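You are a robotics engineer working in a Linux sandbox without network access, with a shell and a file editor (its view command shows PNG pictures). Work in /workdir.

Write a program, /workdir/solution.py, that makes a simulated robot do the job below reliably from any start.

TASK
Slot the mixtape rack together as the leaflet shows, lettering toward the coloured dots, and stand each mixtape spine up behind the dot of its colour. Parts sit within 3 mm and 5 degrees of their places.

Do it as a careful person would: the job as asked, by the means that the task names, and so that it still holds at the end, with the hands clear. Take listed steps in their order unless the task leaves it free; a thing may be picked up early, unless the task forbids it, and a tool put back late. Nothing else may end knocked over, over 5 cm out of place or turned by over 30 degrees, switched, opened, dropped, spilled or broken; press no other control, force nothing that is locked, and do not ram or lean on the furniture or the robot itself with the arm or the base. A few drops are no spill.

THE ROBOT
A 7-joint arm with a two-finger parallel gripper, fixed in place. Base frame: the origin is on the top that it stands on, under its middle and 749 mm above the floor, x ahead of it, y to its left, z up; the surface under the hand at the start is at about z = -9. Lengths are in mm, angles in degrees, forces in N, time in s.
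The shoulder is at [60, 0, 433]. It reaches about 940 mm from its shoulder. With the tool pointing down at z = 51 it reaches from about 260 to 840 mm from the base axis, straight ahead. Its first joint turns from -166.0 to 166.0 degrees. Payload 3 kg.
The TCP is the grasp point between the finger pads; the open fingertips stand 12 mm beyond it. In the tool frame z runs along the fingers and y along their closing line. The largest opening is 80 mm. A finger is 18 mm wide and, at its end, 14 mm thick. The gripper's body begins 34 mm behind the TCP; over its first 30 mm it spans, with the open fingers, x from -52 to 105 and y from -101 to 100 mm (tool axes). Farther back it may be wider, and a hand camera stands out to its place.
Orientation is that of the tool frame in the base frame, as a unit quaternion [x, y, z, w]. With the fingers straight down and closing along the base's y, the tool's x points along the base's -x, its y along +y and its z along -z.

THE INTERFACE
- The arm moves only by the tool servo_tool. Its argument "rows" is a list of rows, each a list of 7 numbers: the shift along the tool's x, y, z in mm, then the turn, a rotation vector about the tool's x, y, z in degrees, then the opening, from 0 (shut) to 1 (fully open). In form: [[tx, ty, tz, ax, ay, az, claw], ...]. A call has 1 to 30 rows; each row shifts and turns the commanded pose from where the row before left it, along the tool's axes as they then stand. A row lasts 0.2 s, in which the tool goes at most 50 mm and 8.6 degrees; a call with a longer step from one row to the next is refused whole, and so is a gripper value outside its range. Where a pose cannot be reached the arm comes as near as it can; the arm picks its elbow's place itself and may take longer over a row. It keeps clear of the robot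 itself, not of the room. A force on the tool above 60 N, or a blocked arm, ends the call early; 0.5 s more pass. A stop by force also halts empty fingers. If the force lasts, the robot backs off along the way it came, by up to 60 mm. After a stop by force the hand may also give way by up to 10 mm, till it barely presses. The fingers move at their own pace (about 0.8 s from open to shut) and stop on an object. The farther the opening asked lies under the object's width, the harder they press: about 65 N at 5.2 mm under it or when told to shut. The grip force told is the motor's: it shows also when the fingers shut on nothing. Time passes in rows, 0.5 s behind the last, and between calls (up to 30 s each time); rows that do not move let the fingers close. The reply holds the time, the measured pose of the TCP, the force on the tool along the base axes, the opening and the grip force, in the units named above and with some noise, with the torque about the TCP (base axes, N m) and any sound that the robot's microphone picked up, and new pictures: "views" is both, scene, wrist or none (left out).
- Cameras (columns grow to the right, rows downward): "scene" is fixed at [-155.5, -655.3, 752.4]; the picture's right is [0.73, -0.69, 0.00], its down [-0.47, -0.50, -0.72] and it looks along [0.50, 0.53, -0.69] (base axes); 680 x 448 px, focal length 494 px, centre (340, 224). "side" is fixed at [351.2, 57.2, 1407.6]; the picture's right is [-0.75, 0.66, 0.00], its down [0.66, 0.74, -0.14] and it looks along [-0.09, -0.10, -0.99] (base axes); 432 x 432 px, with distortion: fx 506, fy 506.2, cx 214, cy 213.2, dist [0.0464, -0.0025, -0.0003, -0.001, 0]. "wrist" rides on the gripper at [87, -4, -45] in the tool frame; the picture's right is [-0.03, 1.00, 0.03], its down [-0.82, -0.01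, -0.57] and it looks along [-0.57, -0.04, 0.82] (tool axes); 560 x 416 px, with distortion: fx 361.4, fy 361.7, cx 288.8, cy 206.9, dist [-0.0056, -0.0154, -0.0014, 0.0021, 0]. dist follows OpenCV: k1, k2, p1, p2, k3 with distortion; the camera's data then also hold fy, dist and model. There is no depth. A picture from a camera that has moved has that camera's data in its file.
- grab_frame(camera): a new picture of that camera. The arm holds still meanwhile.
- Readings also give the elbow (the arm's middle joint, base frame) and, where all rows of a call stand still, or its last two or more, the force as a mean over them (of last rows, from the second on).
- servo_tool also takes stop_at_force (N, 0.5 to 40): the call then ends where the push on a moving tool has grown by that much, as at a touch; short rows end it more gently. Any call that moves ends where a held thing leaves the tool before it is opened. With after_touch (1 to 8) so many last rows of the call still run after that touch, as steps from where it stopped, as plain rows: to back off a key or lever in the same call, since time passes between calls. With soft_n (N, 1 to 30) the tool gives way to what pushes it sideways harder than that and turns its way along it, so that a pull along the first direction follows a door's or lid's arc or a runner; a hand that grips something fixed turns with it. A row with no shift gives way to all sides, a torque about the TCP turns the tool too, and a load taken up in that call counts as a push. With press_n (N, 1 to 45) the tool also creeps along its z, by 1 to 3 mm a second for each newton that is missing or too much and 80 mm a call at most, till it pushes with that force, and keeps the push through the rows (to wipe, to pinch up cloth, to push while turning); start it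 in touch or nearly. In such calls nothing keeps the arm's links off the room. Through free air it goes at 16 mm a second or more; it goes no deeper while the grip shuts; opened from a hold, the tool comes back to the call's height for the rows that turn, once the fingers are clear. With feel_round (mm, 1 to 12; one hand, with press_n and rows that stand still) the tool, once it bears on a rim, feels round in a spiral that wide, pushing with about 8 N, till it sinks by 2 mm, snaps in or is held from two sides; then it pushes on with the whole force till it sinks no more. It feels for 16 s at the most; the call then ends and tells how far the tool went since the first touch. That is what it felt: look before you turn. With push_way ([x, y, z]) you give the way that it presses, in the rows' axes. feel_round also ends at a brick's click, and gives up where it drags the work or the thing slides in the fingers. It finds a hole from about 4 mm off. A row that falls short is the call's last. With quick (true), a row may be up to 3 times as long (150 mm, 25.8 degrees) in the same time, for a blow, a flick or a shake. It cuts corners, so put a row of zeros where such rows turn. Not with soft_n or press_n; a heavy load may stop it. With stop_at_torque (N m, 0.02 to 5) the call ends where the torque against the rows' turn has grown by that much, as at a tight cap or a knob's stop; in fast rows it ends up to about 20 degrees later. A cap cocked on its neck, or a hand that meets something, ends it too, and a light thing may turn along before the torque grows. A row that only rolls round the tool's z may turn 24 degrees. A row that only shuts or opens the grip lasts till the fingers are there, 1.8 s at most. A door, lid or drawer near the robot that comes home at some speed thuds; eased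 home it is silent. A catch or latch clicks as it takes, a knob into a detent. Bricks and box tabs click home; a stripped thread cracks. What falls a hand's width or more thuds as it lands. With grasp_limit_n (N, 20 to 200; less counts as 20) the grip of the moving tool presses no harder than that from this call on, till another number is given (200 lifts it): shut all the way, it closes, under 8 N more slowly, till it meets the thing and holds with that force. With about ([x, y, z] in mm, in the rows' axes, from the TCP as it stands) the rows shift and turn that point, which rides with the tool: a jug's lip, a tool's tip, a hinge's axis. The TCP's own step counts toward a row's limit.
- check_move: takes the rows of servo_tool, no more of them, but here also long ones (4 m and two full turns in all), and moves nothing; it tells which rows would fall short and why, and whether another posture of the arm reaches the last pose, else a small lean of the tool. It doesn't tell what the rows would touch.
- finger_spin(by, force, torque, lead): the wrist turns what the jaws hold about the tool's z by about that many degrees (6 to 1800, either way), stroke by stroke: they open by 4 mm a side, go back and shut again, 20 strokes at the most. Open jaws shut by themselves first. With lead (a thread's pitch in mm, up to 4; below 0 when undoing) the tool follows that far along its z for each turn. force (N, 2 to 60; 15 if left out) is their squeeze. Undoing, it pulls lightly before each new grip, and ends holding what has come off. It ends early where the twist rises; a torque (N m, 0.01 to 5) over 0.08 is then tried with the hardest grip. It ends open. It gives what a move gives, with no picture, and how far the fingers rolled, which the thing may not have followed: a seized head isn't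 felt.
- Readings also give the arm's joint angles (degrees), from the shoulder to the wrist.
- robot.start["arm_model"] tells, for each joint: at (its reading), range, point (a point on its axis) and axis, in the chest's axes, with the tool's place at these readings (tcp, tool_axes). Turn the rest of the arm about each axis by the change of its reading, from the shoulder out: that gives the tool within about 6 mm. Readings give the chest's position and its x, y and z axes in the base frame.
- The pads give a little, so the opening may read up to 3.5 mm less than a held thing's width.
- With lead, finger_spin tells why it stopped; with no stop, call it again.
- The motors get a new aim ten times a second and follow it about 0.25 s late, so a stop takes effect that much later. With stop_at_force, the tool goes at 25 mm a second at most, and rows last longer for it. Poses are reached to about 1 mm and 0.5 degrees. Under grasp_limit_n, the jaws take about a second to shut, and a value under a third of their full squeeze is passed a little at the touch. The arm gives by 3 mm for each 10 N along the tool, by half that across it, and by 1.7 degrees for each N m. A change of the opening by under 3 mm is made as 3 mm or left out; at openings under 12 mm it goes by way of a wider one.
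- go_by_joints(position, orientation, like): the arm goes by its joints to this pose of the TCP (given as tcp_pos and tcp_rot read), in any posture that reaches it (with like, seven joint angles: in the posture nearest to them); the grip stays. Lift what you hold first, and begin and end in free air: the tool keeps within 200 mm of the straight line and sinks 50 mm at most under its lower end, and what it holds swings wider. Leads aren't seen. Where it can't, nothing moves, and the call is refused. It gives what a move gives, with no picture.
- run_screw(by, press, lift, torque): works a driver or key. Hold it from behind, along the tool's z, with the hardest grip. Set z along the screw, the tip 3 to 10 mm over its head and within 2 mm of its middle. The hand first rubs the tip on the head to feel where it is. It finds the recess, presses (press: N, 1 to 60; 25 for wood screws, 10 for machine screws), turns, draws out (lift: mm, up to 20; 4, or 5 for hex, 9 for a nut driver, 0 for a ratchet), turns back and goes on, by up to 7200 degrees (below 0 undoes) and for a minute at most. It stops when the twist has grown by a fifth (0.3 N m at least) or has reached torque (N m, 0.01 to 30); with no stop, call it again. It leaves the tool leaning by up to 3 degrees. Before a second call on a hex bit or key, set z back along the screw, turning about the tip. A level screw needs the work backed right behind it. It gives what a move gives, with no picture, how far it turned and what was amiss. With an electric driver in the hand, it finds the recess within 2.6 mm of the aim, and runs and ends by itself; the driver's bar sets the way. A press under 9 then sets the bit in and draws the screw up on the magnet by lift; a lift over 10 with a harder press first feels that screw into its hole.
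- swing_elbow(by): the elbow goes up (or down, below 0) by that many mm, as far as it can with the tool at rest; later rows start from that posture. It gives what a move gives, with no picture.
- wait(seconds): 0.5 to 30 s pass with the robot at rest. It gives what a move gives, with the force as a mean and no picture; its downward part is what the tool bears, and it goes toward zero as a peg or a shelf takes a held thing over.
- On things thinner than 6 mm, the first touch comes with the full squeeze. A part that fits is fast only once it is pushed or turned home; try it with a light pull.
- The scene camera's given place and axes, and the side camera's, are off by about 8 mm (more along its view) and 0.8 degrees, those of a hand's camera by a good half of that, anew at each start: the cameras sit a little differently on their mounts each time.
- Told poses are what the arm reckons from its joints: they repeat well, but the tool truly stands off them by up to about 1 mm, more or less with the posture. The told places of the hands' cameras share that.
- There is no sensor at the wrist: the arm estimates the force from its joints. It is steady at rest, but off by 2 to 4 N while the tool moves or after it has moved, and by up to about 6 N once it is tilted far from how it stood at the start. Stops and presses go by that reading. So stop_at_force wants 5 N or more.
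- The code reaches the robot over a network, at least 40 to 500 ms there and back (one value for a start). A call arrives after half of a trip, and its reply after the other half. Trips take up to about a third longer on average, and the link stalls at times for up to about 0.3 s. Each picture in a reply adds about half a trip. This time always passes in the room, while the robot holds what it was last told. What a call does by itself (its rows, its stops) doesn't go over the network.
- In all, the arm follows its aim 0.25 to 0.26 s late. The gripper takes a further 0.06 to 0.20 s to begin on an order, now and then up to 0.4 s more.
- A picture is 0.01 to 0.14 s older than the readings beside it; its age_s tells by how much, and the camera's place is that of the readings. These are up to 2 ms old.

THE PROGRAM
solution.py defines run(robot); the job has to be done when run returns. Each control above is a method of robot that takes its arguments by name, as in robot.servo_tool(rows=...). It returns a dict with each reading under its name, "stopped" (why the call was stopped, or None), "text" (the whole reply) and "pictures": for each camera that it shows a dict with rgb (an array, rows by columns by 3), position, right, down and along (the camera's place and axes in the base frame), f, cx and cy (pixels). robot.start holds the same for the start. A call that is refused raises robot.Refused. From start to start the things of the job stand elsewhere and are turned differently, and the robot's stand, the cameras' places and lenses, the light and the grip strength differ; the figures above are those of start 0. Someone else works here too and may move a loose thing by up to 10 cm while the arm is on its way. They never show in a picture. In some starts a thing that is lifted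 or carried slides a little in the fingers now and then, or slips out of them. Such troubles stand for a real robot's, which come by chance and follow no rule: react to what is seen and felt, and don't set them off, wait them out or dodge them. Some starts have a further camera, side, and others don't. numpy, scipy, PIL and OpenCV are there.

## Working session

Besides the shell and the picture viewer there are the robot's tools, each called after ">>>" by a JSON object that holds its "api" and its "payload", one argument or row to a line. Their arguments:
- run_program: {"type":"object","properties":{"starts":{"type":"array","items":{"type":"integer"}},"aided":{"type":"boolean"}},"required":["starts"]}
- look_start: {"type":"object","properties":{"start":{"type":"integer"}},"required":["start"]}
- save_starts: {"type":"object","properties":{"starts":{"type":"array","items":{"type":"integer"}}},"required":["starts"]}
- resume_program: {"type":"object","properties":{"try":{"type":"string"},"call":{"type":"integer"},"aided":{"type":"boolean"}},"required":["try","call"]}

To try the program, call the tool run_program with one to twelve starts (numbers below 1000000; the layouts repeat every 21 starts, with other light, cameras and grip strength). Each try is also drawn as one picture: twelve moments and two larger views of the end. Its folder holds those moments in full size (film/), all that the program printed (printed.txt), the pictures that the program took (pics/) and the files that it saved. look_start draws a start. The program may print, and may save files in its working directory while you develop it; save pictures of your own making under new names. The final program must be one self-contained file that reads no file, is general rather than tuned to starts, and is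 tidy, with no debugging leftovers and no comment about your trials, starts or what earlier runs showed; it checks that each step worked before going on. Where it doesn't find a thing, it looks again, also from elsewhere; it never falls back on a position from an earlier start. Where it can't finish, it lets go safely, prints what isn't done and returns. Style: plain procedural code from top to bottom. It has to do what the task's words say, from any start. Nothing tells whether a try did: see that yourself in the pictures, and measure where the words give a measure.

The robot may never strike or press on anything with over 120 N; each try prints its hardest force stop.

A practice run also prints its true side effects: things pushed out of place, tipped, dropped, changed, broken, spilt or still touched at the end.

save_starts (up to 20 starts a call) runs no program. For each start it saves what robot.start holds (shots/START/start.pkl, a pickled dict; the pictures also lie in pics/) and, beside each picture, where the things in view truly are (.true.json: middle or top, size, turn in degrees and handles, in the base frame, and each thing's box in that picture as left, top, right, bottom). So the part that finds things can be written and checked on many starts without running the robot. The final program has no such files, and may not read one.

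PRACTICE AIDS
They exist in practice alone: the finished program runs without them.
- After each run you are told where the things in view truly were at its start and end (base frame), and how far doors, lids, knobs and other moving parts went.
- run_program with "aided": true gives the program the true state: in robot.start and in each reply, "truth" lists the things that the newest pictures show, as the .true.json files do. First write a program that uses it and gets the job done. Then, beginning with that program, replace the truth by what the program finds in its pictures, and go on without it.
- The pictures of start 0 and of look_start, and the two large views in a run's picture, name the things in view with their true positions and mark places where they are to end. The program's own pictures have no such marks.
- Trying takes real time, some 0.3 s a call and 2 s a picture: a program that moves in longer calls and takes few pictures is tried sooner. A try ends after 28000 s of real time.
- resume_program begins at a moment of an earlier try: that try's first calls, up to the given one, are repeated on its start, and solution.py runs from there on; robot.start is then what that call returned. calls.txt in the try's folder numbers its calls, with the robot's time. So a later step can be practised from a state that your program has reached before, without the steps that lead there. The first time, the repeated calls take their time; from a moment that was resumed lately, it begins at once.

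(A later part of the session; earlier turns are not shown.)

>>> {"api": "resume_program", "payload": {
  "try": "runs/026_start54",
  "call": 262,
  "aided": true
}}

```text
start 54: the program ran to its end; ended at 765 s after 44 calls; force stops 0; side effects: wj swift foot tipped; wj swift collar tipped; wj swift knob tipped; wj mix red is still touched; picture: runs/028_start54/film.png
truly, at the start (base frame, mm): rack divider middle [284.0, 188.0, 32.0], turned -175.0 degrees; rack divider middle [287.0, 144.0, 32.0], turned -175.0 degrees; rack divider middle [291.0, 99.0, 32.0], turned -176.0 degrees; rack divider middle [295.0, 54.0, 32.0], turned -175.0 degrees; front rail middle [189.0, -174.0, 20.0], turned 95.0 degrees; rack sign middle [435.0, -154.0, 50.0], turned 94.0 degrees; red mixtape middle [411.0, -519.0, 36.0], turned -175.0 degrees; orange mixtape middle [267.0, -478.0, 36.0], turned -175.0 degrees; yellow mixtape middle [406.0, -449.0, 36.0], turned -175.0 degrees; green mixtape middle [264.0, -442.0, 36.0], turned -174.0 degrees; teal mixtape middle [400.0, -378.0, 36.0], turned 4.0 degrees; blue mixtape middle [270.0, -513.0, 36.0], turned -175.0 degrees; purple mixtape middle [408.0, -484.0, 36.0], turned -175.0 degrees; pink mixtape middle [403.0, -413.0, 36.0], turned -175.0 degrees; white mixtape middle [262.0, -407.0, 36.0], turned -175.0 degrees; mixtape rack leaflet middle [591.0, -55.0, 124.0], turned -85.0 degrees
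truly, at the end (base frame, mm): rack divider middle [325.0, -320.0, 37.0], turned -175.0 degrees; rack divider middle [316.0, -215.0, 37.0], turned -175.0 degrees; rack divider middle [308.0, -111.0, 37.0], turned -175.0 degrees; rack divider middle [300.0, -7.0, 37.0], turned -175.0 degrees; front rail middle [256.0, -168.0, 48.0], turned 94.0 degrees; rack sign middle [369.0, -159.0, 78.0], turned -86.0 degrees; red mixtape middle [300.0, -27.0, 73.0], turned -174.0 degrees; orange mixtape middle [267.0, -478.0, 36.0], turned -175.0 degrees; yellow mixtape middle [406.0, -449.0, 36.0], turned -175.0 degrees; green mixtape middle [265.0, -442.0, 36.0], turned -174.0 degrees; teal mixtape middle [400.0, -378.0, 36.0], turned 4.0 degrees; blue mixtape middle [270.0, -513.0, 36.0], turned -175.0 degrees; purple mixtape middle [409.0, -484.0, 36.0], turned -175.0 degrees; pink mixtape middle [403.0, -413.0, 36.0], turned -175.0 degrees; white mixtape middle [262.0, -407.0, 36.0], turned -175.0 degrees; tape rack base middle [312.0, -163.0, 19.0], turned -86.0 degrees
[ 3.085e+02 -2.640e+01  9.060e+01  6.800e+00 -1.788e+02  2.000e-01]
y-3 [ 0.7 -3.5  4.1] [-0.09, -0.05, 0.17] | y-2 [ 0.4 -1.   1.2] [0.21, -0.07, 0.2] | y-1 [-0.2 -1.2  0.8] [-0.03, 0.03, 0.01] | y0 [ 0.2 -0.2  1.3] [-0.35, -0.02, 0.05] | y1 [-0.7  0.1  0.4] [-0.12, 0.06, 0.01] | y2 [-0.2  0.5  0.7] [-0.16, 0.08, -0.04] | y3 [-0.4  2.7  2.6] [-0.31, -0.11, 0.0] | yaw-2 [0.6 0.1 2.3] [-0.24, -0.02, 0.21] | yaw-1 [0.2 0.4 0.5] [0.07, 0.03, 0.22] | yaw1 [-0.6  0.8  1.1] [-0.13, -0.02, -0.02] | yaw2 [-0.6  0.4  1.7] [-0.01, -0.04, -0.12] |
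```

```bash
cd /workdir && wc -l src/* && cat build.sh && cat tmp/devtail.py && cat tmp/ed.py
```

```text
   59 src/a_head.py
   72 src/b_shapes.py
  233 src/c_fit.py
  209 src/d_find.py
  111 src/e_arm.py
  189 src/f_move.py
  268 src/g_survey.py
  209 src/h_grasp.py
  512 src/i_work.py
 1862 total
#!/bin/bash
cd /workdir
if [ "$1" = final ]; then cat src/[a-z]_*.py | grep -v '#dev$' > solution.py; else cat src/[a-z]_*.py tmp/devtail.py > solution.py; fi
python3 -c "import ast;ast.parse(open('solution.py').read())"; python3 -m pyflakes solution.py 2>/dev/null; wc -l solution.py


DEV = {'truth':[]}
KIND={'rack divider':'divider','front rail':'rail','rack sign':'sign','tape rack base':'base'}
def log(*a):
    np.set_printoptions(suppress=True,precision=1,linewidth=170,formatter={'float_kind':lambda x:'%.1f'%x})
    with open("log.txt","a") as f: print(*[("STOP" if isinstance(x,str) and "as much as was asked" in x else round(float(x),3) if isinstance(x,(float,np.floating)) else x) for x in a],file=f)
def dump(world,views):
    import pickle
    V=[{k:(x.astype(np.float16) if k=='image' else x) for k,x in v.items() if k not in('edges','lines')} for v in views]
    pickle.dump(dict(views=V,ordered=True,world={k:x for k,x in world.items() if k!='reply'},truth=DEV['robot'].start.get('truth')),open('survey.pkl','wb'))
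def snap(robot,world):
    import pickle
    r=robot.grab_frame(camera="wrist");DEV['truth']=r.get('truth') or []
    v=wrist_view(world, r["pictures"]["wrist"], world["reply"]["gripper_width"]);DEV['n']=DEV.get('n',0)+1
    log(' snap',DEV['n'],'t',world['reply']['time_s'])
    with open('snaps.pkl','ab') as f: T=[{k:x for k,x in t.items() if k not in('form','colours')} for t in world['things']];pickle.dump(({k:x for k,x in world.items() if k!='reply'}|{'truth':DEV['truth'],'things':T,'base':T[0] if T else None},v['width']),f)
    return v
def _kind(t): return KIND.get(t['name'],'tape' if t['name'].endswith('mixtape') else None)
def true_error(world,part):
    P=world['tool']@bounds(world,part)[0]
    e=[(moved(inverse(P),[t['centre']])[0],t['tilt'],np.ptp(t['foot_top_z'])-size_of(world,part['kind'])[2]) for t in DEV['truth'] if _kind(t)==part['kind']]
    if e: log('  true',*min(e,key=lambda x:np.linalg.norm(x[0])))
def true_changes(world):
    for t in DEV['truth']:
        if _kind(t) and min([np.linalg.norm(bounds(world,x)[0][:3,3]-t['centre']) for x in world['things'] if x['kind']==_kind(t)]+[999])>4: log('UNKNOWN',t['name'],t['centre'],t['yaw'],t['tilt'],t['foot_top_z'])
_note=note
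def note(world,reply,aim):
    _note(world,reply,aim)
    x={k:v for k,v in reply.items() if k not in DEV['robot'].start and k!='stops so far' and 'allow' not in k and 'mean' not in k and 'as much as' not in str(v)}
    if x: log('  !!',reply['time_s'],str(x)[:150],reply['tcp_pos'])

_run=run
def run(robot):
    import time
    t=time.time()
    try: _run(robot)
    except SystemError: print('gave up')
    r=robot.grab_frame(camera='scene')
    import pickle;pickle.dump(r.get('truth'),open('end.pkl','wb'));log('END real',round(time.time()-t),'cpu',round(time.process_time()))

DROPS={'tape':(2,6)}
def dev_drop(robot,world,part,job):
    k=part['kind'];seen=DEV.setdefault('jobs'+k,[])
    if job['name'] in seen: return
    seen.append(job['name'])
    if len(seen) in DROPS.get(k,()):
        rng=np.random.default_rng(int(abs(world['tool'][0,3])))
        A=world['aim'];P=A@part['pose'];d=(seats(world,job)[0]-P)[:3,3]*[1,1,0];d=unit(d)*min(np.linalg.norm(d),330)*rng.uniform(0.05,0.75)
        g=shift(*d+[0,0,15])@shift(*A[:3,3])@turn(*P[:3,:3]@(rng.uniform(-1,1,3)*[8,6,15 if k in('tape','divider') else 2]))@shift(*-A[:3,3])@A
        slide(robot,world,(g,10),stop_at_force=15);log('DROP',k,six_of(inverse(world['kit'])@world['tool']@part['pose']));set_opening(robot,world,40);set_opening(robot,world,0)
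def dev_trouble():
    DEV['troubles']=DEV.get('troubles',0)+1
    if DEV['troubles']>9: raise SystemError
def sub(f,a,b):
    import glob
    f=glob.glob('/workdir/src/'+f+'_*.py')[0] if len(f)==1 else f
    s=open(f).read(); assert s.count(a)==1,(f,a,s.count(a)); open(f,'w').write(s.replace(a,b))
def between(f,a,b,new):
    import glob
    f=glob.glob('/workdir/src/'+f+'_*.py')[0] if len(f)==1 else f
    s=open(f).read();i=s.index(a);j=s.index(b,i) if b else len(s);open(f,'w').write(s[:i]+new+s[j:])
```

```bash
cd /workdir && cat src/i_work.py
```

```text
# ---------------------------------------------------------------- taking a part and putting it in

# Heights over its seat at which a part is aimed a last time and at which its way down is corrected.
STAGES = {"divider": (40, 31, 23, 19), "sign": (50, 41, 28, 22), "rail": (50, 41, 28, 22), "tape": (58, 52, 16, 4)}
# Heights over its seat under which a part has entered its joint, and under which it may be let go.
ENTERED = {"divider": 14.2, "sign": 26, "rail": 26, "tape": 8}
SET = {"divider": 5, "sign": 12, "rail": 12, "tape": 3.5}
BOARD_PROBES = [(x, 0) for x in (0, 4, -4, 8, -8, 12, -12)]
PROBES = {"divider": [(0, 0), (0, 0), (1.5, 0), (-1.5, 0), (0, 0.8), (0, -0.8), (3, 0), (-3, 0)],
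          "sign": BOARD_PROBES, "rail": BOARD_PROBES, "tape": [(0, 0), (0, 0), (2, 1), (-2, -1), (4, 0), (-4, 0)]}
LENGTHWISE = [shift(x=side * x) for x in (5, 10, 16, 22, 28) for side in (-1, 1)]
AROUND = [shift(x, y) for x in (0, -4, 4) for y in (0, -3, 3, -6, 6)][1:]
SWAYS = [shift(y=1.8), shift(y=-1.8), shift(x=1.5), shift(x=-1.5), turn(z=0.8), turn(z=-0.8), np.eye(4)]
SLIDES = [shift(x, 0, z) @ turn(y=pitch) for pitch in (0, -4, 4) for z in (0, -3, -6, -9) for x in (0, -3, 3, -7, 7)]


def lower(robot, world, poses, force, pace=1.2):
    """Lowers the tool in stages, each making up for the error of the last. Tells whether it got to the end."""
    for pose in poses:
        world["aim"] = world["tool"]
        if not slide(robot, world, (pose, pace), stop_at_force=force):
            return False
    return True


def over(tool, *heights):
    """Poses over one of the tool. They lie as straight up as can be without a shift along the fingers' closing line."""
    up = unit(np.array([0, 0, 1]) - tool[2, 1] * tool[:3, 1])
    return [shift(*up * height) @ tool for height in heights]


def hover(robot, world, thing, spot, doubt, stroke=(0, 0, 0)):
    """Brings the shut fingers over a spot, with room for a stroke from there. Returns the tool's pose at the spot."""
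    stroke = [shift(*part) for part in np.linspace(stroke, 0, int(np.linalg.norm(stroke) // 25) + 1)]
    way, boxes, choices = np.array(stroke + [shift(z=height) for height in (25, 50, 75)]), surroundings(world, thing), []
    for angle, lean in itertools.product(range(0, 360, 30), (0, -15, 15)):
        tool = raised(spot @ turn(z=angle) @ turn(y=180 + lean) @ shift(z=-12), 8 * np.sin(np.radians(abs(lean))))
        gap = min(box_gap(way @ tool, HAND, boxes + [bounds(world, thing)]).min(), box_gap(way @ tool, fingers(0), boxes).min() + 10)
        cost, postures = posture_chain(world, way @ tool, HAND) if gap > 3 else (np.inf, [])
        if len(postures) == len(way):
            choices.append((cost + abs(lean) + 20 * max(1 - gap / (10 + doubt), 0), tool, postures[-1]))
    if not choices:
        raise Trouble("the fingers can't reach the spot to press on")
    _, tool, posture = min(choices, key=lambda choice: choice[0])
    set_opening(robot, world, 0)
    travel(robot, world, posture)
    slide(robot, world, (raised(tool, doubt + 4), 5), stop_at_force=12)
    return tool


def press(robot, world, thing, spot, force, doubt):
    """Presses with shut fingers on a spot whose height is known to within `doubt`. Returns how much higher it is felt."""
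    tool, felt = hover(robot, world, thing, spot, doubt), [np.inf]
    while len(felt) < 6 and not (len(felt) > 1 and abs(felt[-1] - felt[-2]) < 0.7):
        lower(robot, world, [raised(tool, -doubt - 0.4 * force)], force, 0.7 if len(felt) == 1 else 0.5)
        if not world["reply"]["stopped"]:
            felt.append(np.inf)
            break
        felt.append(world["tool"][2, 3] - tool[2, 3])
        slide(robot, world, (raised(tool, felt[-1] + 3), 2))
    log("  felt", np.array(felt))  #dev
    slide(robot, world, (raised(tool, 75), 15))
    if felt[-1] > doubt + 2:
        raise Trouble("the fingers did not meet the spot where it was seen")
    return felt[-1]


def look_at_board(robot, world, board):
    """Measures the sign or the rail from both sides. The sign's frame is set so that its lettering faces -y."""
    views = views_of(robot, world, board["pose"], [(0, 0, 370, bearing, 18) for bearing in (90, -90)])
    if views and not refit(world, views, board, STANDING_SPREAD[board["kind"]], LENGTHWISE):
        raise Trouble("it is not where it was")
    if board["kind"] == "sign":
        front, back = (lettering(world, views, board, side) for side in (-1, 1))
        log("lettering", front, back)  #dev
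        if front is None and back is None:
            raise Trouble("neither of its faces can be seen")
        if (front or 0.07) < (back or 0.07):
            board["pose"] = board["pose"] @ turn(z=180)


def holds(world, part):
    return abs(world["reply"]["gripper_width"] - part["move"]["span"] + 1) < 3


def check_hold(world, part):
    if not holds(world, part):
        raise Trouble("the fingers don't hold it")


def pull_free(robot, world, part):
    """Draws a held part out of its holder. One that is wedged askew would lift the tray, so it is tipped out."""
    tool, length = world["aim"], size_of(world, part["kind"])[0]
    if slide(robot, world, (raised(tool, 6), 1.5), (raised(tool, 18), 3), stop_at_force=9):
        return
    pose = tool @ part["pose"]
    straighten = turn(z=-np.clip((heading(world["kit"]) - heading(pose) + 45) % 90 - 45, -2, 2))
    for end in sorted((-1, 1), key=lambda end: -end * inverse(part["pose"])[0, 3]):
        check_hold(world, part)
        slide(robot, world, (tool, 2), stop_at_force=20)
        corner = pose @ shift(x=end * length / 2)
        for angle in (6.5, 8.5, 11):
            log("  stuck", world["reply"]["force"], world["reply"]["gripper_width"], world["reply"]["stopped"])  #dev
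            tipped = raised(corner, -1.5) @ turn(y=end * angle) @ inverse(corner) @ tool
            slide(robot, world, (tipped, 0.8), (tipped @ straighten, 1), stop_at_force=28)
            if world["reply"]["stopped"]:
                break
            if world["reply"]["force"][2] > -9 and slide(robot, world, (raised(world["aim"], 16), 2), stop_at_force=9):
                return
    raise Trouble("it is stuck in its holder")


def look_closely(robot, world, part):
    """Measures a part from where the hand stands over it."""
    before = part["pose"]
    if part.get("fallen"):
        spread, nudges = (0.7, 0.7, 0.7, 0.7, 0.7, 0.7), ()
    elif is_board(part):
        spread, nudges = (0.3, 2, 0.5, 1.5, 0.1, 1), AROUND[:4]
    else:
        spread, nudges = STANDING_SPREAD[part["kind"]], AROUND + LENGTHWISE
    if not refit(world, [snap(robot, world)], part, spread, nudges, 0.7) or apart(before, part["pose"])[0] > 7:
        raise Trouble("it is not where it was")


def take(robot, world, part, job, move):
    """Grips a part and lifts it."""
    hold, lean = move["hold"], inverse(part["pose"]) @ move["from"]
    postures = ladder(world, part["kind"], hold, move["from"], move["way"])[1]
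    way = move["way"][:len(postures) - 1]
    log("take", part["kind"], six_of(hold), six_of(lean)[3], move["goal"], len(way), round(move["price"], 1))  #dev
    job["failed grips"].append(hold)
    set_opening(robot, world, 44 if move["span"] < 25 else 80)
    travel(robot, world, postures[:5][-1])
    job["failed grips"].pop()
    look_closely(robot, world, part)
    tool = part["pose"] @ lean @ hold
    set_opening(robot, world, min(move["round"] + finger_room(world, part, tool, move["round"]), 80))
    stages = over(tool, 32, 27, 22, 0)
    world["way back"] = stages[:1] + [step @ tool for step in way[2:5]]
    if slide(robot, world, (raised(way[1] @ stages[0], -20), 5), stop_at_force=8):
        lower(robot, world, stages[1:], 8, 1.5 if part.get("fallen") else 4)
    if apart(tool, world["tool"])[0] > 3.5:
        job["failed grips"].append(hold)
        raise Trouble("the fingers did not get round it")
    set_opening(robot, world, 0)
    log("  width", world["reply"]["gripper_width"], round(move["span"], 1), world["reply"]["force"])  #dev
    part["move"] = dict(move, way=way, **{"from": part["pose"] @ lean})
    check_hold(world, part)
    part.update(held=True, job=None, pose=pose_of(six_of(inverse(world["tool"]) @ tool) * [1, 0, 1, 0, 1, 0]) @ inverse(hold))
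    pull_free(robot, world, part)
    slide(robot, world, *[(step @ tool, 5) for step in way[1:]], stop_at_force=10)
    log("  lifted", world["reply"]["force"], world["reply"]["gripper_width"], world["reply"]["stopped"])  #dev
    dev_drop(robot, world, part, job)  #dev
    check_hold(world, part)
    if world["reply"]["stopped"] or world["reply"]["force"][2] < -12:
        raise Trouble("it caught on something")


def look_at_held(robot, world, part):
    """Measures how a part sits in the fingers. Returns the picture."""
    check_hold(world, part)
    view = snap(robot, world)
    if is_board(part):
        refit(world, [view], part, (0.01, 0.5, 0.6, 0.15, 0.4, 0.15), [shift(y=0.8), shift(y=-0.8)] + SLIDES[::5])
    elif abs(part["pose"][1, 1]) > 0.7:
        refit(world, [view], part, (1.5, 0.5, 1.5, 0.2, 1.5, 0.2), SLIDES)
    else:
        refit(world, [view], part, (1.5, 1.5, 0.5, 0.5, 0.2, 1.5), [UPRIGHT @ slip @ inverse(UPRIGHT) for slip in SLIDES])
    true_error(world, part)  #dev
    return view


def push_home(robot, world, part, home):
    """Lowers the held part into its seat, gently till it has entered its joint. Returns how far it stays above."""
    kind = part["kind"]
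    lower(robot, world, [raised(home, height) for height in STAGES[kind][1:] + (-2,)], 9)
    left = world["tool"][2, 3] - home[2, 3]
    log("  end", six_of(inverse(home) @ world["tool"]), world["reply"]["stopped"], world["reply"]["force"])  #dev
    if kind == "tape" and 1.2 < left < ENTERED[kind]:
        # It may rest on the foot of a rib; swaying it under a light push takes it off that.
        world["aim"] = tool = world["tool"]
        slide(robot, world, *[(tool @ part["pose"] @ sway @ inverse(part["pose"]), 0.8) for sway in SWAYS],
              press_n=7, push_way=(-tool[2, :3]).tolist())
        log("  pressed sway", six_of(inverse(home) @ world["tool"]), world["reply"]["stopped"], world["reply"]["force"])  #dev
    for force in () if kind == "tape" else (20, 30, 40):
        if left > ENTERED[kind] or (force > 20 and left < 1):
            break
        lower(robot, world, [raised(home, -3 - 0.35 * force)], force, 1)
        left = world["tool"][2, 3] - home[2, 3]
        log("  pressed", force, six_of(inverse(home) @ world["tool"]), world["reply"]["stopped"], world["reply"]["force"])  #dev
    return world["tool"][2, 3] - home[2, 3]


def let_go(robot, world, part, pose):
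    part.update(held=False, pose=pose)
    span = part["move"]["span"]
    set_opening(robot, world, min(span + max(finger_room(world, part, world["tool"], span), 4), 80))
    slide(robot, world, (over(world["aim"], 26)[0], 4), stop_at_force=10)
    slide(robot, world, (raised(world["aim"], 46), 15))


def carry(robot, world, part, job, pose):
    """Takes the held part through free air to over a pose."""
    postures = ladder(world, part["kind"], inverse(part["pose"]), pose, WAY_IN)[1]
    job["failed grips"].append(part["move"]["hold"])
    if len(postures) < 4:
        raise Trouble("this grip doesn't reach its place")
    travel(robot, world, postures[-1])
    job["failed grips"].pop()


def bring_over(robot, world, part, job):
    """Carries the held part over its seat, and follows a rack that has been moved. Returns the tool's pose at the seat."""
    for _ in range(3):
        carry(robot, world, part, job, seats(world, job)[part["move"]["goal"]])
        find_rack(world, [look_at_held(robot, world, part)])
        home = seats(world, job)[part["move"]["goal"]] @ inverse(part["pose"])
        if np.linalg.norm((home - world["tool"])[:2, 3]) < 10 and apart(home, world["tool"])[1] < 5:
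            return home
    raise Trouble("the rack keeps showing in other places")


def put_in(robot, world, part, job):
    kind, number = part["kind"], part["move"]["goal"]
    for probe in PROBES[kind]:
        home = bring_over(robot, world, part, job)
        top = world["tool"][2, 3] - home[2, 3]
        clear_of_sign = shift(*world["base"]["pose"][:3, 0] * -6 * (kind == "tape")) @ home
        slide(robot, world, (raised(clear_of_sign, top), 3), (raised(clear_of_sign, STAGES[kind][0]), 5), stop_at_force=9)
        view = look_at_held(robot, world, part)
        if kind != "tape":
            find_rack(world, [view])
        home = seats(world, job)[number] @ shift(*probe) @ inverse(part["pose"])
        if apart(home, clear_of_sign)[0] < 15 + np.linalg.norm(probe):
            left = push_home(robot, world, part, home)
            check_hold(world, part)
            if left < SET[kind]:
                part["job"] = job
                return let_go(robot, world, part, raised(seats(world, job)[number], max(left, 0)))
        slide(robot, world, (raised(world["aim"], top + home[2, 3] - world["tool"][2, 3]), 5), stop_at_force=15)
    raise Trouble("it does not go in")


def look_at_fallen(robot, world, part):
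    """Measures from all sides a part that lies or stands outside the holders."""
    frame = shift(*bounds(world, part)[0][:3, 3] - [0, 0, 30]) @ turn(z=heading(world["kit"]))
    distance = 220 + size_of(world, part["kind"])[0] / 2.5
    views = views_of(robot, world, frame, [(0, 0, distance, bearing, 28) for bearing in (45, 135, -135, -45)])
    nudges = [pose_of(np.eye(6)[axis] * step) for axis in range(6) for step in (-5, 5)]
    if not (views and refit(world, views, part, FALLEN_SPREAD, nudges, world["good match"] - 0.05)):
        forget(world, part)
        raise Trouble("it is not where it was")


def stand_up(robot, world, part, job):
    """Sets a part down on a flat spot of the tray, upright or a step nearer to that. Tells whether a grip was found."""
    places = standing_places(world, part)
    move = best_move(world, part, all_grips(world, part), places, job["failed grips"]) if places else None
    if move is None:
        return False
    place = places[move["goal"]][1]
    log("stand up", tilt(part["pose"]), "to", six_of(inverse(world["kit"]) @ place))  #dev
    take(robot, world, part, job, move)
    carry(robot, world, part, job, place)
    look_at_held(robot, world, part)
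    tool = place @ inverse(part["pose"])
    if slide(robot, world, (raised(tool, 25), 5), stop_at_force=8):
        lower(robot, world, over(tool, 8, -6), 6, 0.7)
    check_hold(world, part)
    log("  set down", six_of(inverse(tool) @ world["tool"]), world["tool"][2, 3] - tool[2, 3], world["reply"]["stopped"], world["reply"]["force"])  #dev
    if world["tool"][2, 3] - tool[2, 3] > 4.5:
        world["bad spots"].append(bounds(world, dict(part, pose=place)))
        raise Trouble("something is in the way where it was to stand")
    let_go(robot, world, part, place)
    part["fallen"], job["failed grips"] = True, []
    return True


def drag_free(robot, world, part, job):
    """Draws a flat part by a fingertip to where the hand has room for a grip. Tells whether there is such a place."""
    stroke = freeing_stroke(world, part, job["failed strokes"])
    if stroke is None:
        return False
    job["failed strokes"].append(stroke)
    pose, half = bounds(world, part)
    tool = hover(robot, world, part, raised(shift(*pose[:3, 3]), half[1] / abs(pose[2, 1])), 6, stroke)
    lower(robot, world, [raised(tool, -5)], 6, 0.7)
    world["aim"] = tool = world["tool"]
    slide(robot, world, (shift(*stroke) @ tool, 4.5), press_n=7, push_way=(-tool[2, :3]).tolist())
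    log("  dragged", stroke, (world["tool"] - tool)[:3, 3], world["reply"]["stopped"], world["reply"]["force"])  #dev
    part["pose"] = shift(*(world["tool"] - tool)[:3, 3]) @ part["pose"]
    job["failed grips"], world["aim"] = [], world["tool"]
    slide(robot, world, (raised(world["aim"], 75), 10))
    return True


def seat_of(world, part):
    return min(seats(world, part["job"]), key=lambda seat: apart(seat, part["pose"])[1])


def misfit(world, part):
    """How far the two lower corners of a part in the rack are from their places, along the part's axes."""
    corners = np.array([(-0.5, 0, 0), (0.5, 0, 0)]) * size_of(world, part["kind"])
    return moved(inverse(seat_of(world, part)) @ part["pose"], corners) - corners


def sits_right(world, part):
    off = misfit(world, part)
    return np.linalg.norm(off.mean(0)) < 2.7 and abs(off).max() < 3.5


def seen_in_seat(world, views, part):
    """Measures the rack and a part in it, which may stand high or aslant. Tells whether it is there."""
    length = size_of(world, part["kind"])[0]
    tilts = [shift(z=rise) @ turn(y=side * np.degrees(2 * rise / length)) for rise in (3, 6, 10) for side in (-1, 0, 1)]
    find_rack(world, views)
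    part["pose"] = seat_of(world, part)
    seen = refit(world, views, part, SEATED_SPREAD[part["kind"]], tilts)
    log("  misfit", misfit(world, part).ravel())  #dev
    return seen


def settle(robot, world, part):
    """Looks at a part that has been let go in the rack, and presses down an end of it that stands high."""
    length, _, height = size_of(world, part["kind"])
    if not is_board(part) and seen_in_seat(world, [snap(robot, world)], part) and abs(misfit(world, part)).max() < 1.6:
        return
    for force in (20, 30, 38, 38, None):
        plan = [(0, part["job"]["at"][1], 320, bearing, 36) for bearing in (-30, 30)]
        views = views_of(robot, world, world["base"]["pose"], plan)
        if not (views and seen_in_seat(world, views, part)):
            forget(world, part)
            raise Trouble("it isn't seen in its place")
        off = misfit(world, part)
        if off[:, 2].max() < 1.6 or force is None:
            break
        spot = part["pose"] @ shift(0.32 * length * np.clip(off[1, 2] - off[0, 2], -1, 1), 0, height)
        press(robot, world, part, spot, 12 if part["kind"] == "tape" else force, 6 + off[:, 2].max())
    if not sits_right(world, part):
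        part["sits wrong"] = part["kind"] == "tape"
        raise Trouble("it doesn't sit right")


# ---------------------------------------------------------------- the job

# Places round the base at which to look for a part that is missing.
RACK_VIEWS = [(0, 90, 340, -30, 30), (0, 0, 380, 0, 10), (0, -90, 340, 30, 30)]
SEARCH = [(0, 0), (0, 300), (0, -300), (-170, 0), (-150, 400), (-150, -400), (150, -450), (100, 480)]


def sort_tapes(world):
    """Gives each mixtape that has no bay yet the free bay whose dot is most like it."""
    tapes = parts_of(world, "tape")
    if tapes:
        unlike = ((tints([typical(tape["colours"]) for tape in tapes])[:, None] - world["dots"]) ** 2).sum(2)
        given = [[tape.get("bay") == bay for bay in BAYS] for tape in tapes]
        for tape, number in zip(tapes, linear_sum_assignment(unlike - 100 * np.array(given))[1]):
            tape["bay"] = BAYS[number]


def part_for(world, job):
    """The part for a job. Of like ones, that which is in the job's seat already, else the nearest that stands."""
    seat = seats(world, job)[0]
    free = [part for part in parts_of(world, job["kind"])
            if (part.get("bay") == job["at"][1] if job["kind"] == "tape" else (part.get("job") or job) is job)]
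    return min(free, key=lambda part: apart(part["pose"], seat)[0] + 9 * tilt(part["pose"]), default=None)


def search(robot, world, job):
    """Looks in one place after another till the part for a job is known."""
    for x, y in SEARCH:
        if not missing(world, "tape"):
            sort_tapes(world)
        if part_for(world, job):
            break
        look_round(robot, world, moved(world["kit"], [(x, y, 0)])[0], (0, 110, -110))
    if job["kind"] == "tape":
        sort_tapes(world)
    return part_for(world, job)


def is_in_seat(world, part, job):
    """Whether a part is so near to its seat that at most a push is wanting."""
    offs = [apart(part["pose"] @ turn(z=angle), seats(world, job)[0]) for angle in (0, 180)]
    return any(distance < 18 and angle < (6 if part["kind"] == "tape" else 15) for distance, angle in offs)


def do_job(robot, world, job):
    """Gets a job's part into its seat. Tells whether that could be begun: the part may be lost or out of reach."""
    part = search(robot, world, job)
    for _ in range(8 if part else 0):
        if is_in_seat(world, part, job) and not part.pop("sits wrong", False):
            part["job"] = job
            settle(robot, world, part)
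            return True
        part["job"] = None
        if part.get("fallen"):
            look_at_fallen(robot, world, part)
        if is_board(part) and tilt(part["pose"]) < 20:
            look_at_board(robot, world, part)
        move = move_to_seat(world, part, job)
        if move:
            take(robot, world, part, job, move)
            put_in(robot, world, part, job)
        elif not (stand_up(robot, world, part, job) or drag_free(robot, world, part, job)):
            break
    print(f"{job['name']}: " + ("no grip brings it to its place" if part else "it isn't seen anywhere"))
    log("TROUBLE", job["name"], "no grip" if part else "not seen")  #dev
    return False


def rise(robot, world):
    """Takes the hand up from the work, by the way that it came down."""
    legs = [(pose, 4) for pose in world.pop("way back", [])
            if pose[2, 3] > world["tool"][2, 3] and apart(pose, world["tool"])[0] < 110]
    last = legs[-1][0] if legs else world["aim"]
    slide(robot, world, *legs, (raised(last, max(world["floor"] + 230 - last[2, 3], 0)), 5), stop_at_force=12)


def back_off(robot, world):
    """Frees the hand and takes it up. A part that it still holds is put back where it came from."""
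    part = next((thing for thing in world["things"] if thing["held"]), None)
    if part and holds(world, part):
        origin, way = part["move"]["from"], part["move"]["way"]
        tools = [step @ origin @ inverse(part["pose"]) for step in way[::-1] + [shift(z=-2)]]
        if np.linalg.norm((tools[-1] - world["tool"])[:2, 3]) > 50:
            rise(robot, world)
            postures = ladder(world, part["kind"], inverse(part["pose"]), origin, way)[1]
            if len(postures) < 4:
                raise Trouble("it can't be put back")
            travel(robot, world, postures[-1])
        slide(robot, world, *[(tool, 2) for tool in tools if tool[2, 3] < world["tool"][2, 3]], (tools[-1], 2), stop_at_force=8)
        let_go(robot, world, part, origin)
    elif part:
        forget(world, part)
    if world["opening"] == 0 and world["reply"]["gripper_width"] > 1:
        set_opening(robot, world, min(world["reply"]["gripper_width"] + 5, 80))
    rise(robot, world)


def work_at(robot, world, job):
    """Tries a job till it is done, with a fresh look round after each trouble. Tells whether it is done."""
    for _ in range(6):
        try:
            if "trouble at" in world:
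                back_off(robot, world)
                look_round(robot, world, world.pop("trouble at"), (0, 90, 180, -90))
                true_changes(world)  #dev
            return do_job(robot, world, job)
        except (Trouble, robot.Refused) as trouble:
            print(f"{job['name']}: {trouble}")
            log("TROUBLE", job["name"], trouble, six_of(world["tool"]))  #dev
            dev_trouble()  #dev
            world.setdefault("trouble at", world["tool"][:3, 3])
    return False


def urgency(world, job):
    """How much harder a mixtape is to put in once the other bays are full."""
    tape = part_for(world, job)
    now = tape and move_to_seat(world, tape, job)
    if not now:
        return -np.inf
    others = [guess("tape", seats(world, dict(job, at=(0, bay)))[0], 0) for bay in BAYS if bay != tape["bay"]]
    later = move_to_seat(dict(world, things=world["things"] + others), tape, job)
    return later["price"] - now["price"] if later else np.inf


def jobs_left(world, jobs):
    return [job for job in jobs if not any(part.get("job") is job and sits_right(world, part) for part in world["things"])]


def build(robot, world, jobs):
    """Puts the rack together in its order and fills it. Then checks it all, and mends what is amiss."""
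    for _ in range(3):
        left = jobs_left(world, jobs)
        if not left or not all(work_at(robot, world, job) for job in left if job["kind"] != "tape"):
            return
        for job in sorted((job for job in left if job["kind"] == "tape"), key=lambda job: -urgency(world, job)):
            work_at(robot, world, job)
        back_off(robot, world)
        take_stock(world, views_of(robot, world, world["base"]["pose"], RACK_VIEWS))
        log("FINAL", np.array([np.linalg.norm(misfit(world, part).mean(0)) for part in world["things"] if part.get("job")]))  #dev


def run(robot):
    DEV["robot"] = robot  #dev
    places = [("divider", f"divider {number}", (0, y)) for number, y in enumerate(SLOTS, 1)]
    places += [("sign", "the sign", (NOTCH_X, 0)), ("rail", "the front rail", (-NOTCH_X, 0))]
    places += [("tape", f"the mixtape for dot {number}", (0, y)) for number, y in enumerate(BAYS, 1)]
    jobs = [{"kind": kind, "name": name, "at": at, "failed grips": [], "failed strokes": []} for kind, name, at in places]
    mount = inverse(told_tool(robot.start)) @ told_camera(robot.start["pictures"]["wrist"])
    world = {"told_mount": mount, "opening": 80, "bad spots": []}
    note(world, robot.start, told_tool(robot.start))
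    for _ in range(3):
        try:
            if "dots" not in world:
                world.update(mount=mount, scale=0.97, things=[], floor=300, headroom=0)
                slide(robot, world, (raised(world["aim"], max(380 - world["aim"][2, 3], 0)), 30))
                survey(robot, world)
            build(robot, world, jobs)
            break
        except (Trouble, robot.Refused) as trouble:
            print(f"Trouble: {trouble}")
            log("TROUBLE", trouble)  #dev
    try:
        back_off(robot, world)
    except (Trouble, robot.Refused) as trouble:
        print(f"The hand could not be taken clear: {trouble}")
    left = [job["name"] for job in jobs_left(world, jobs)]
    print("Not done: " + ", ".join(left) if left else "The rack is built and all mixtapes are in their places.")
```

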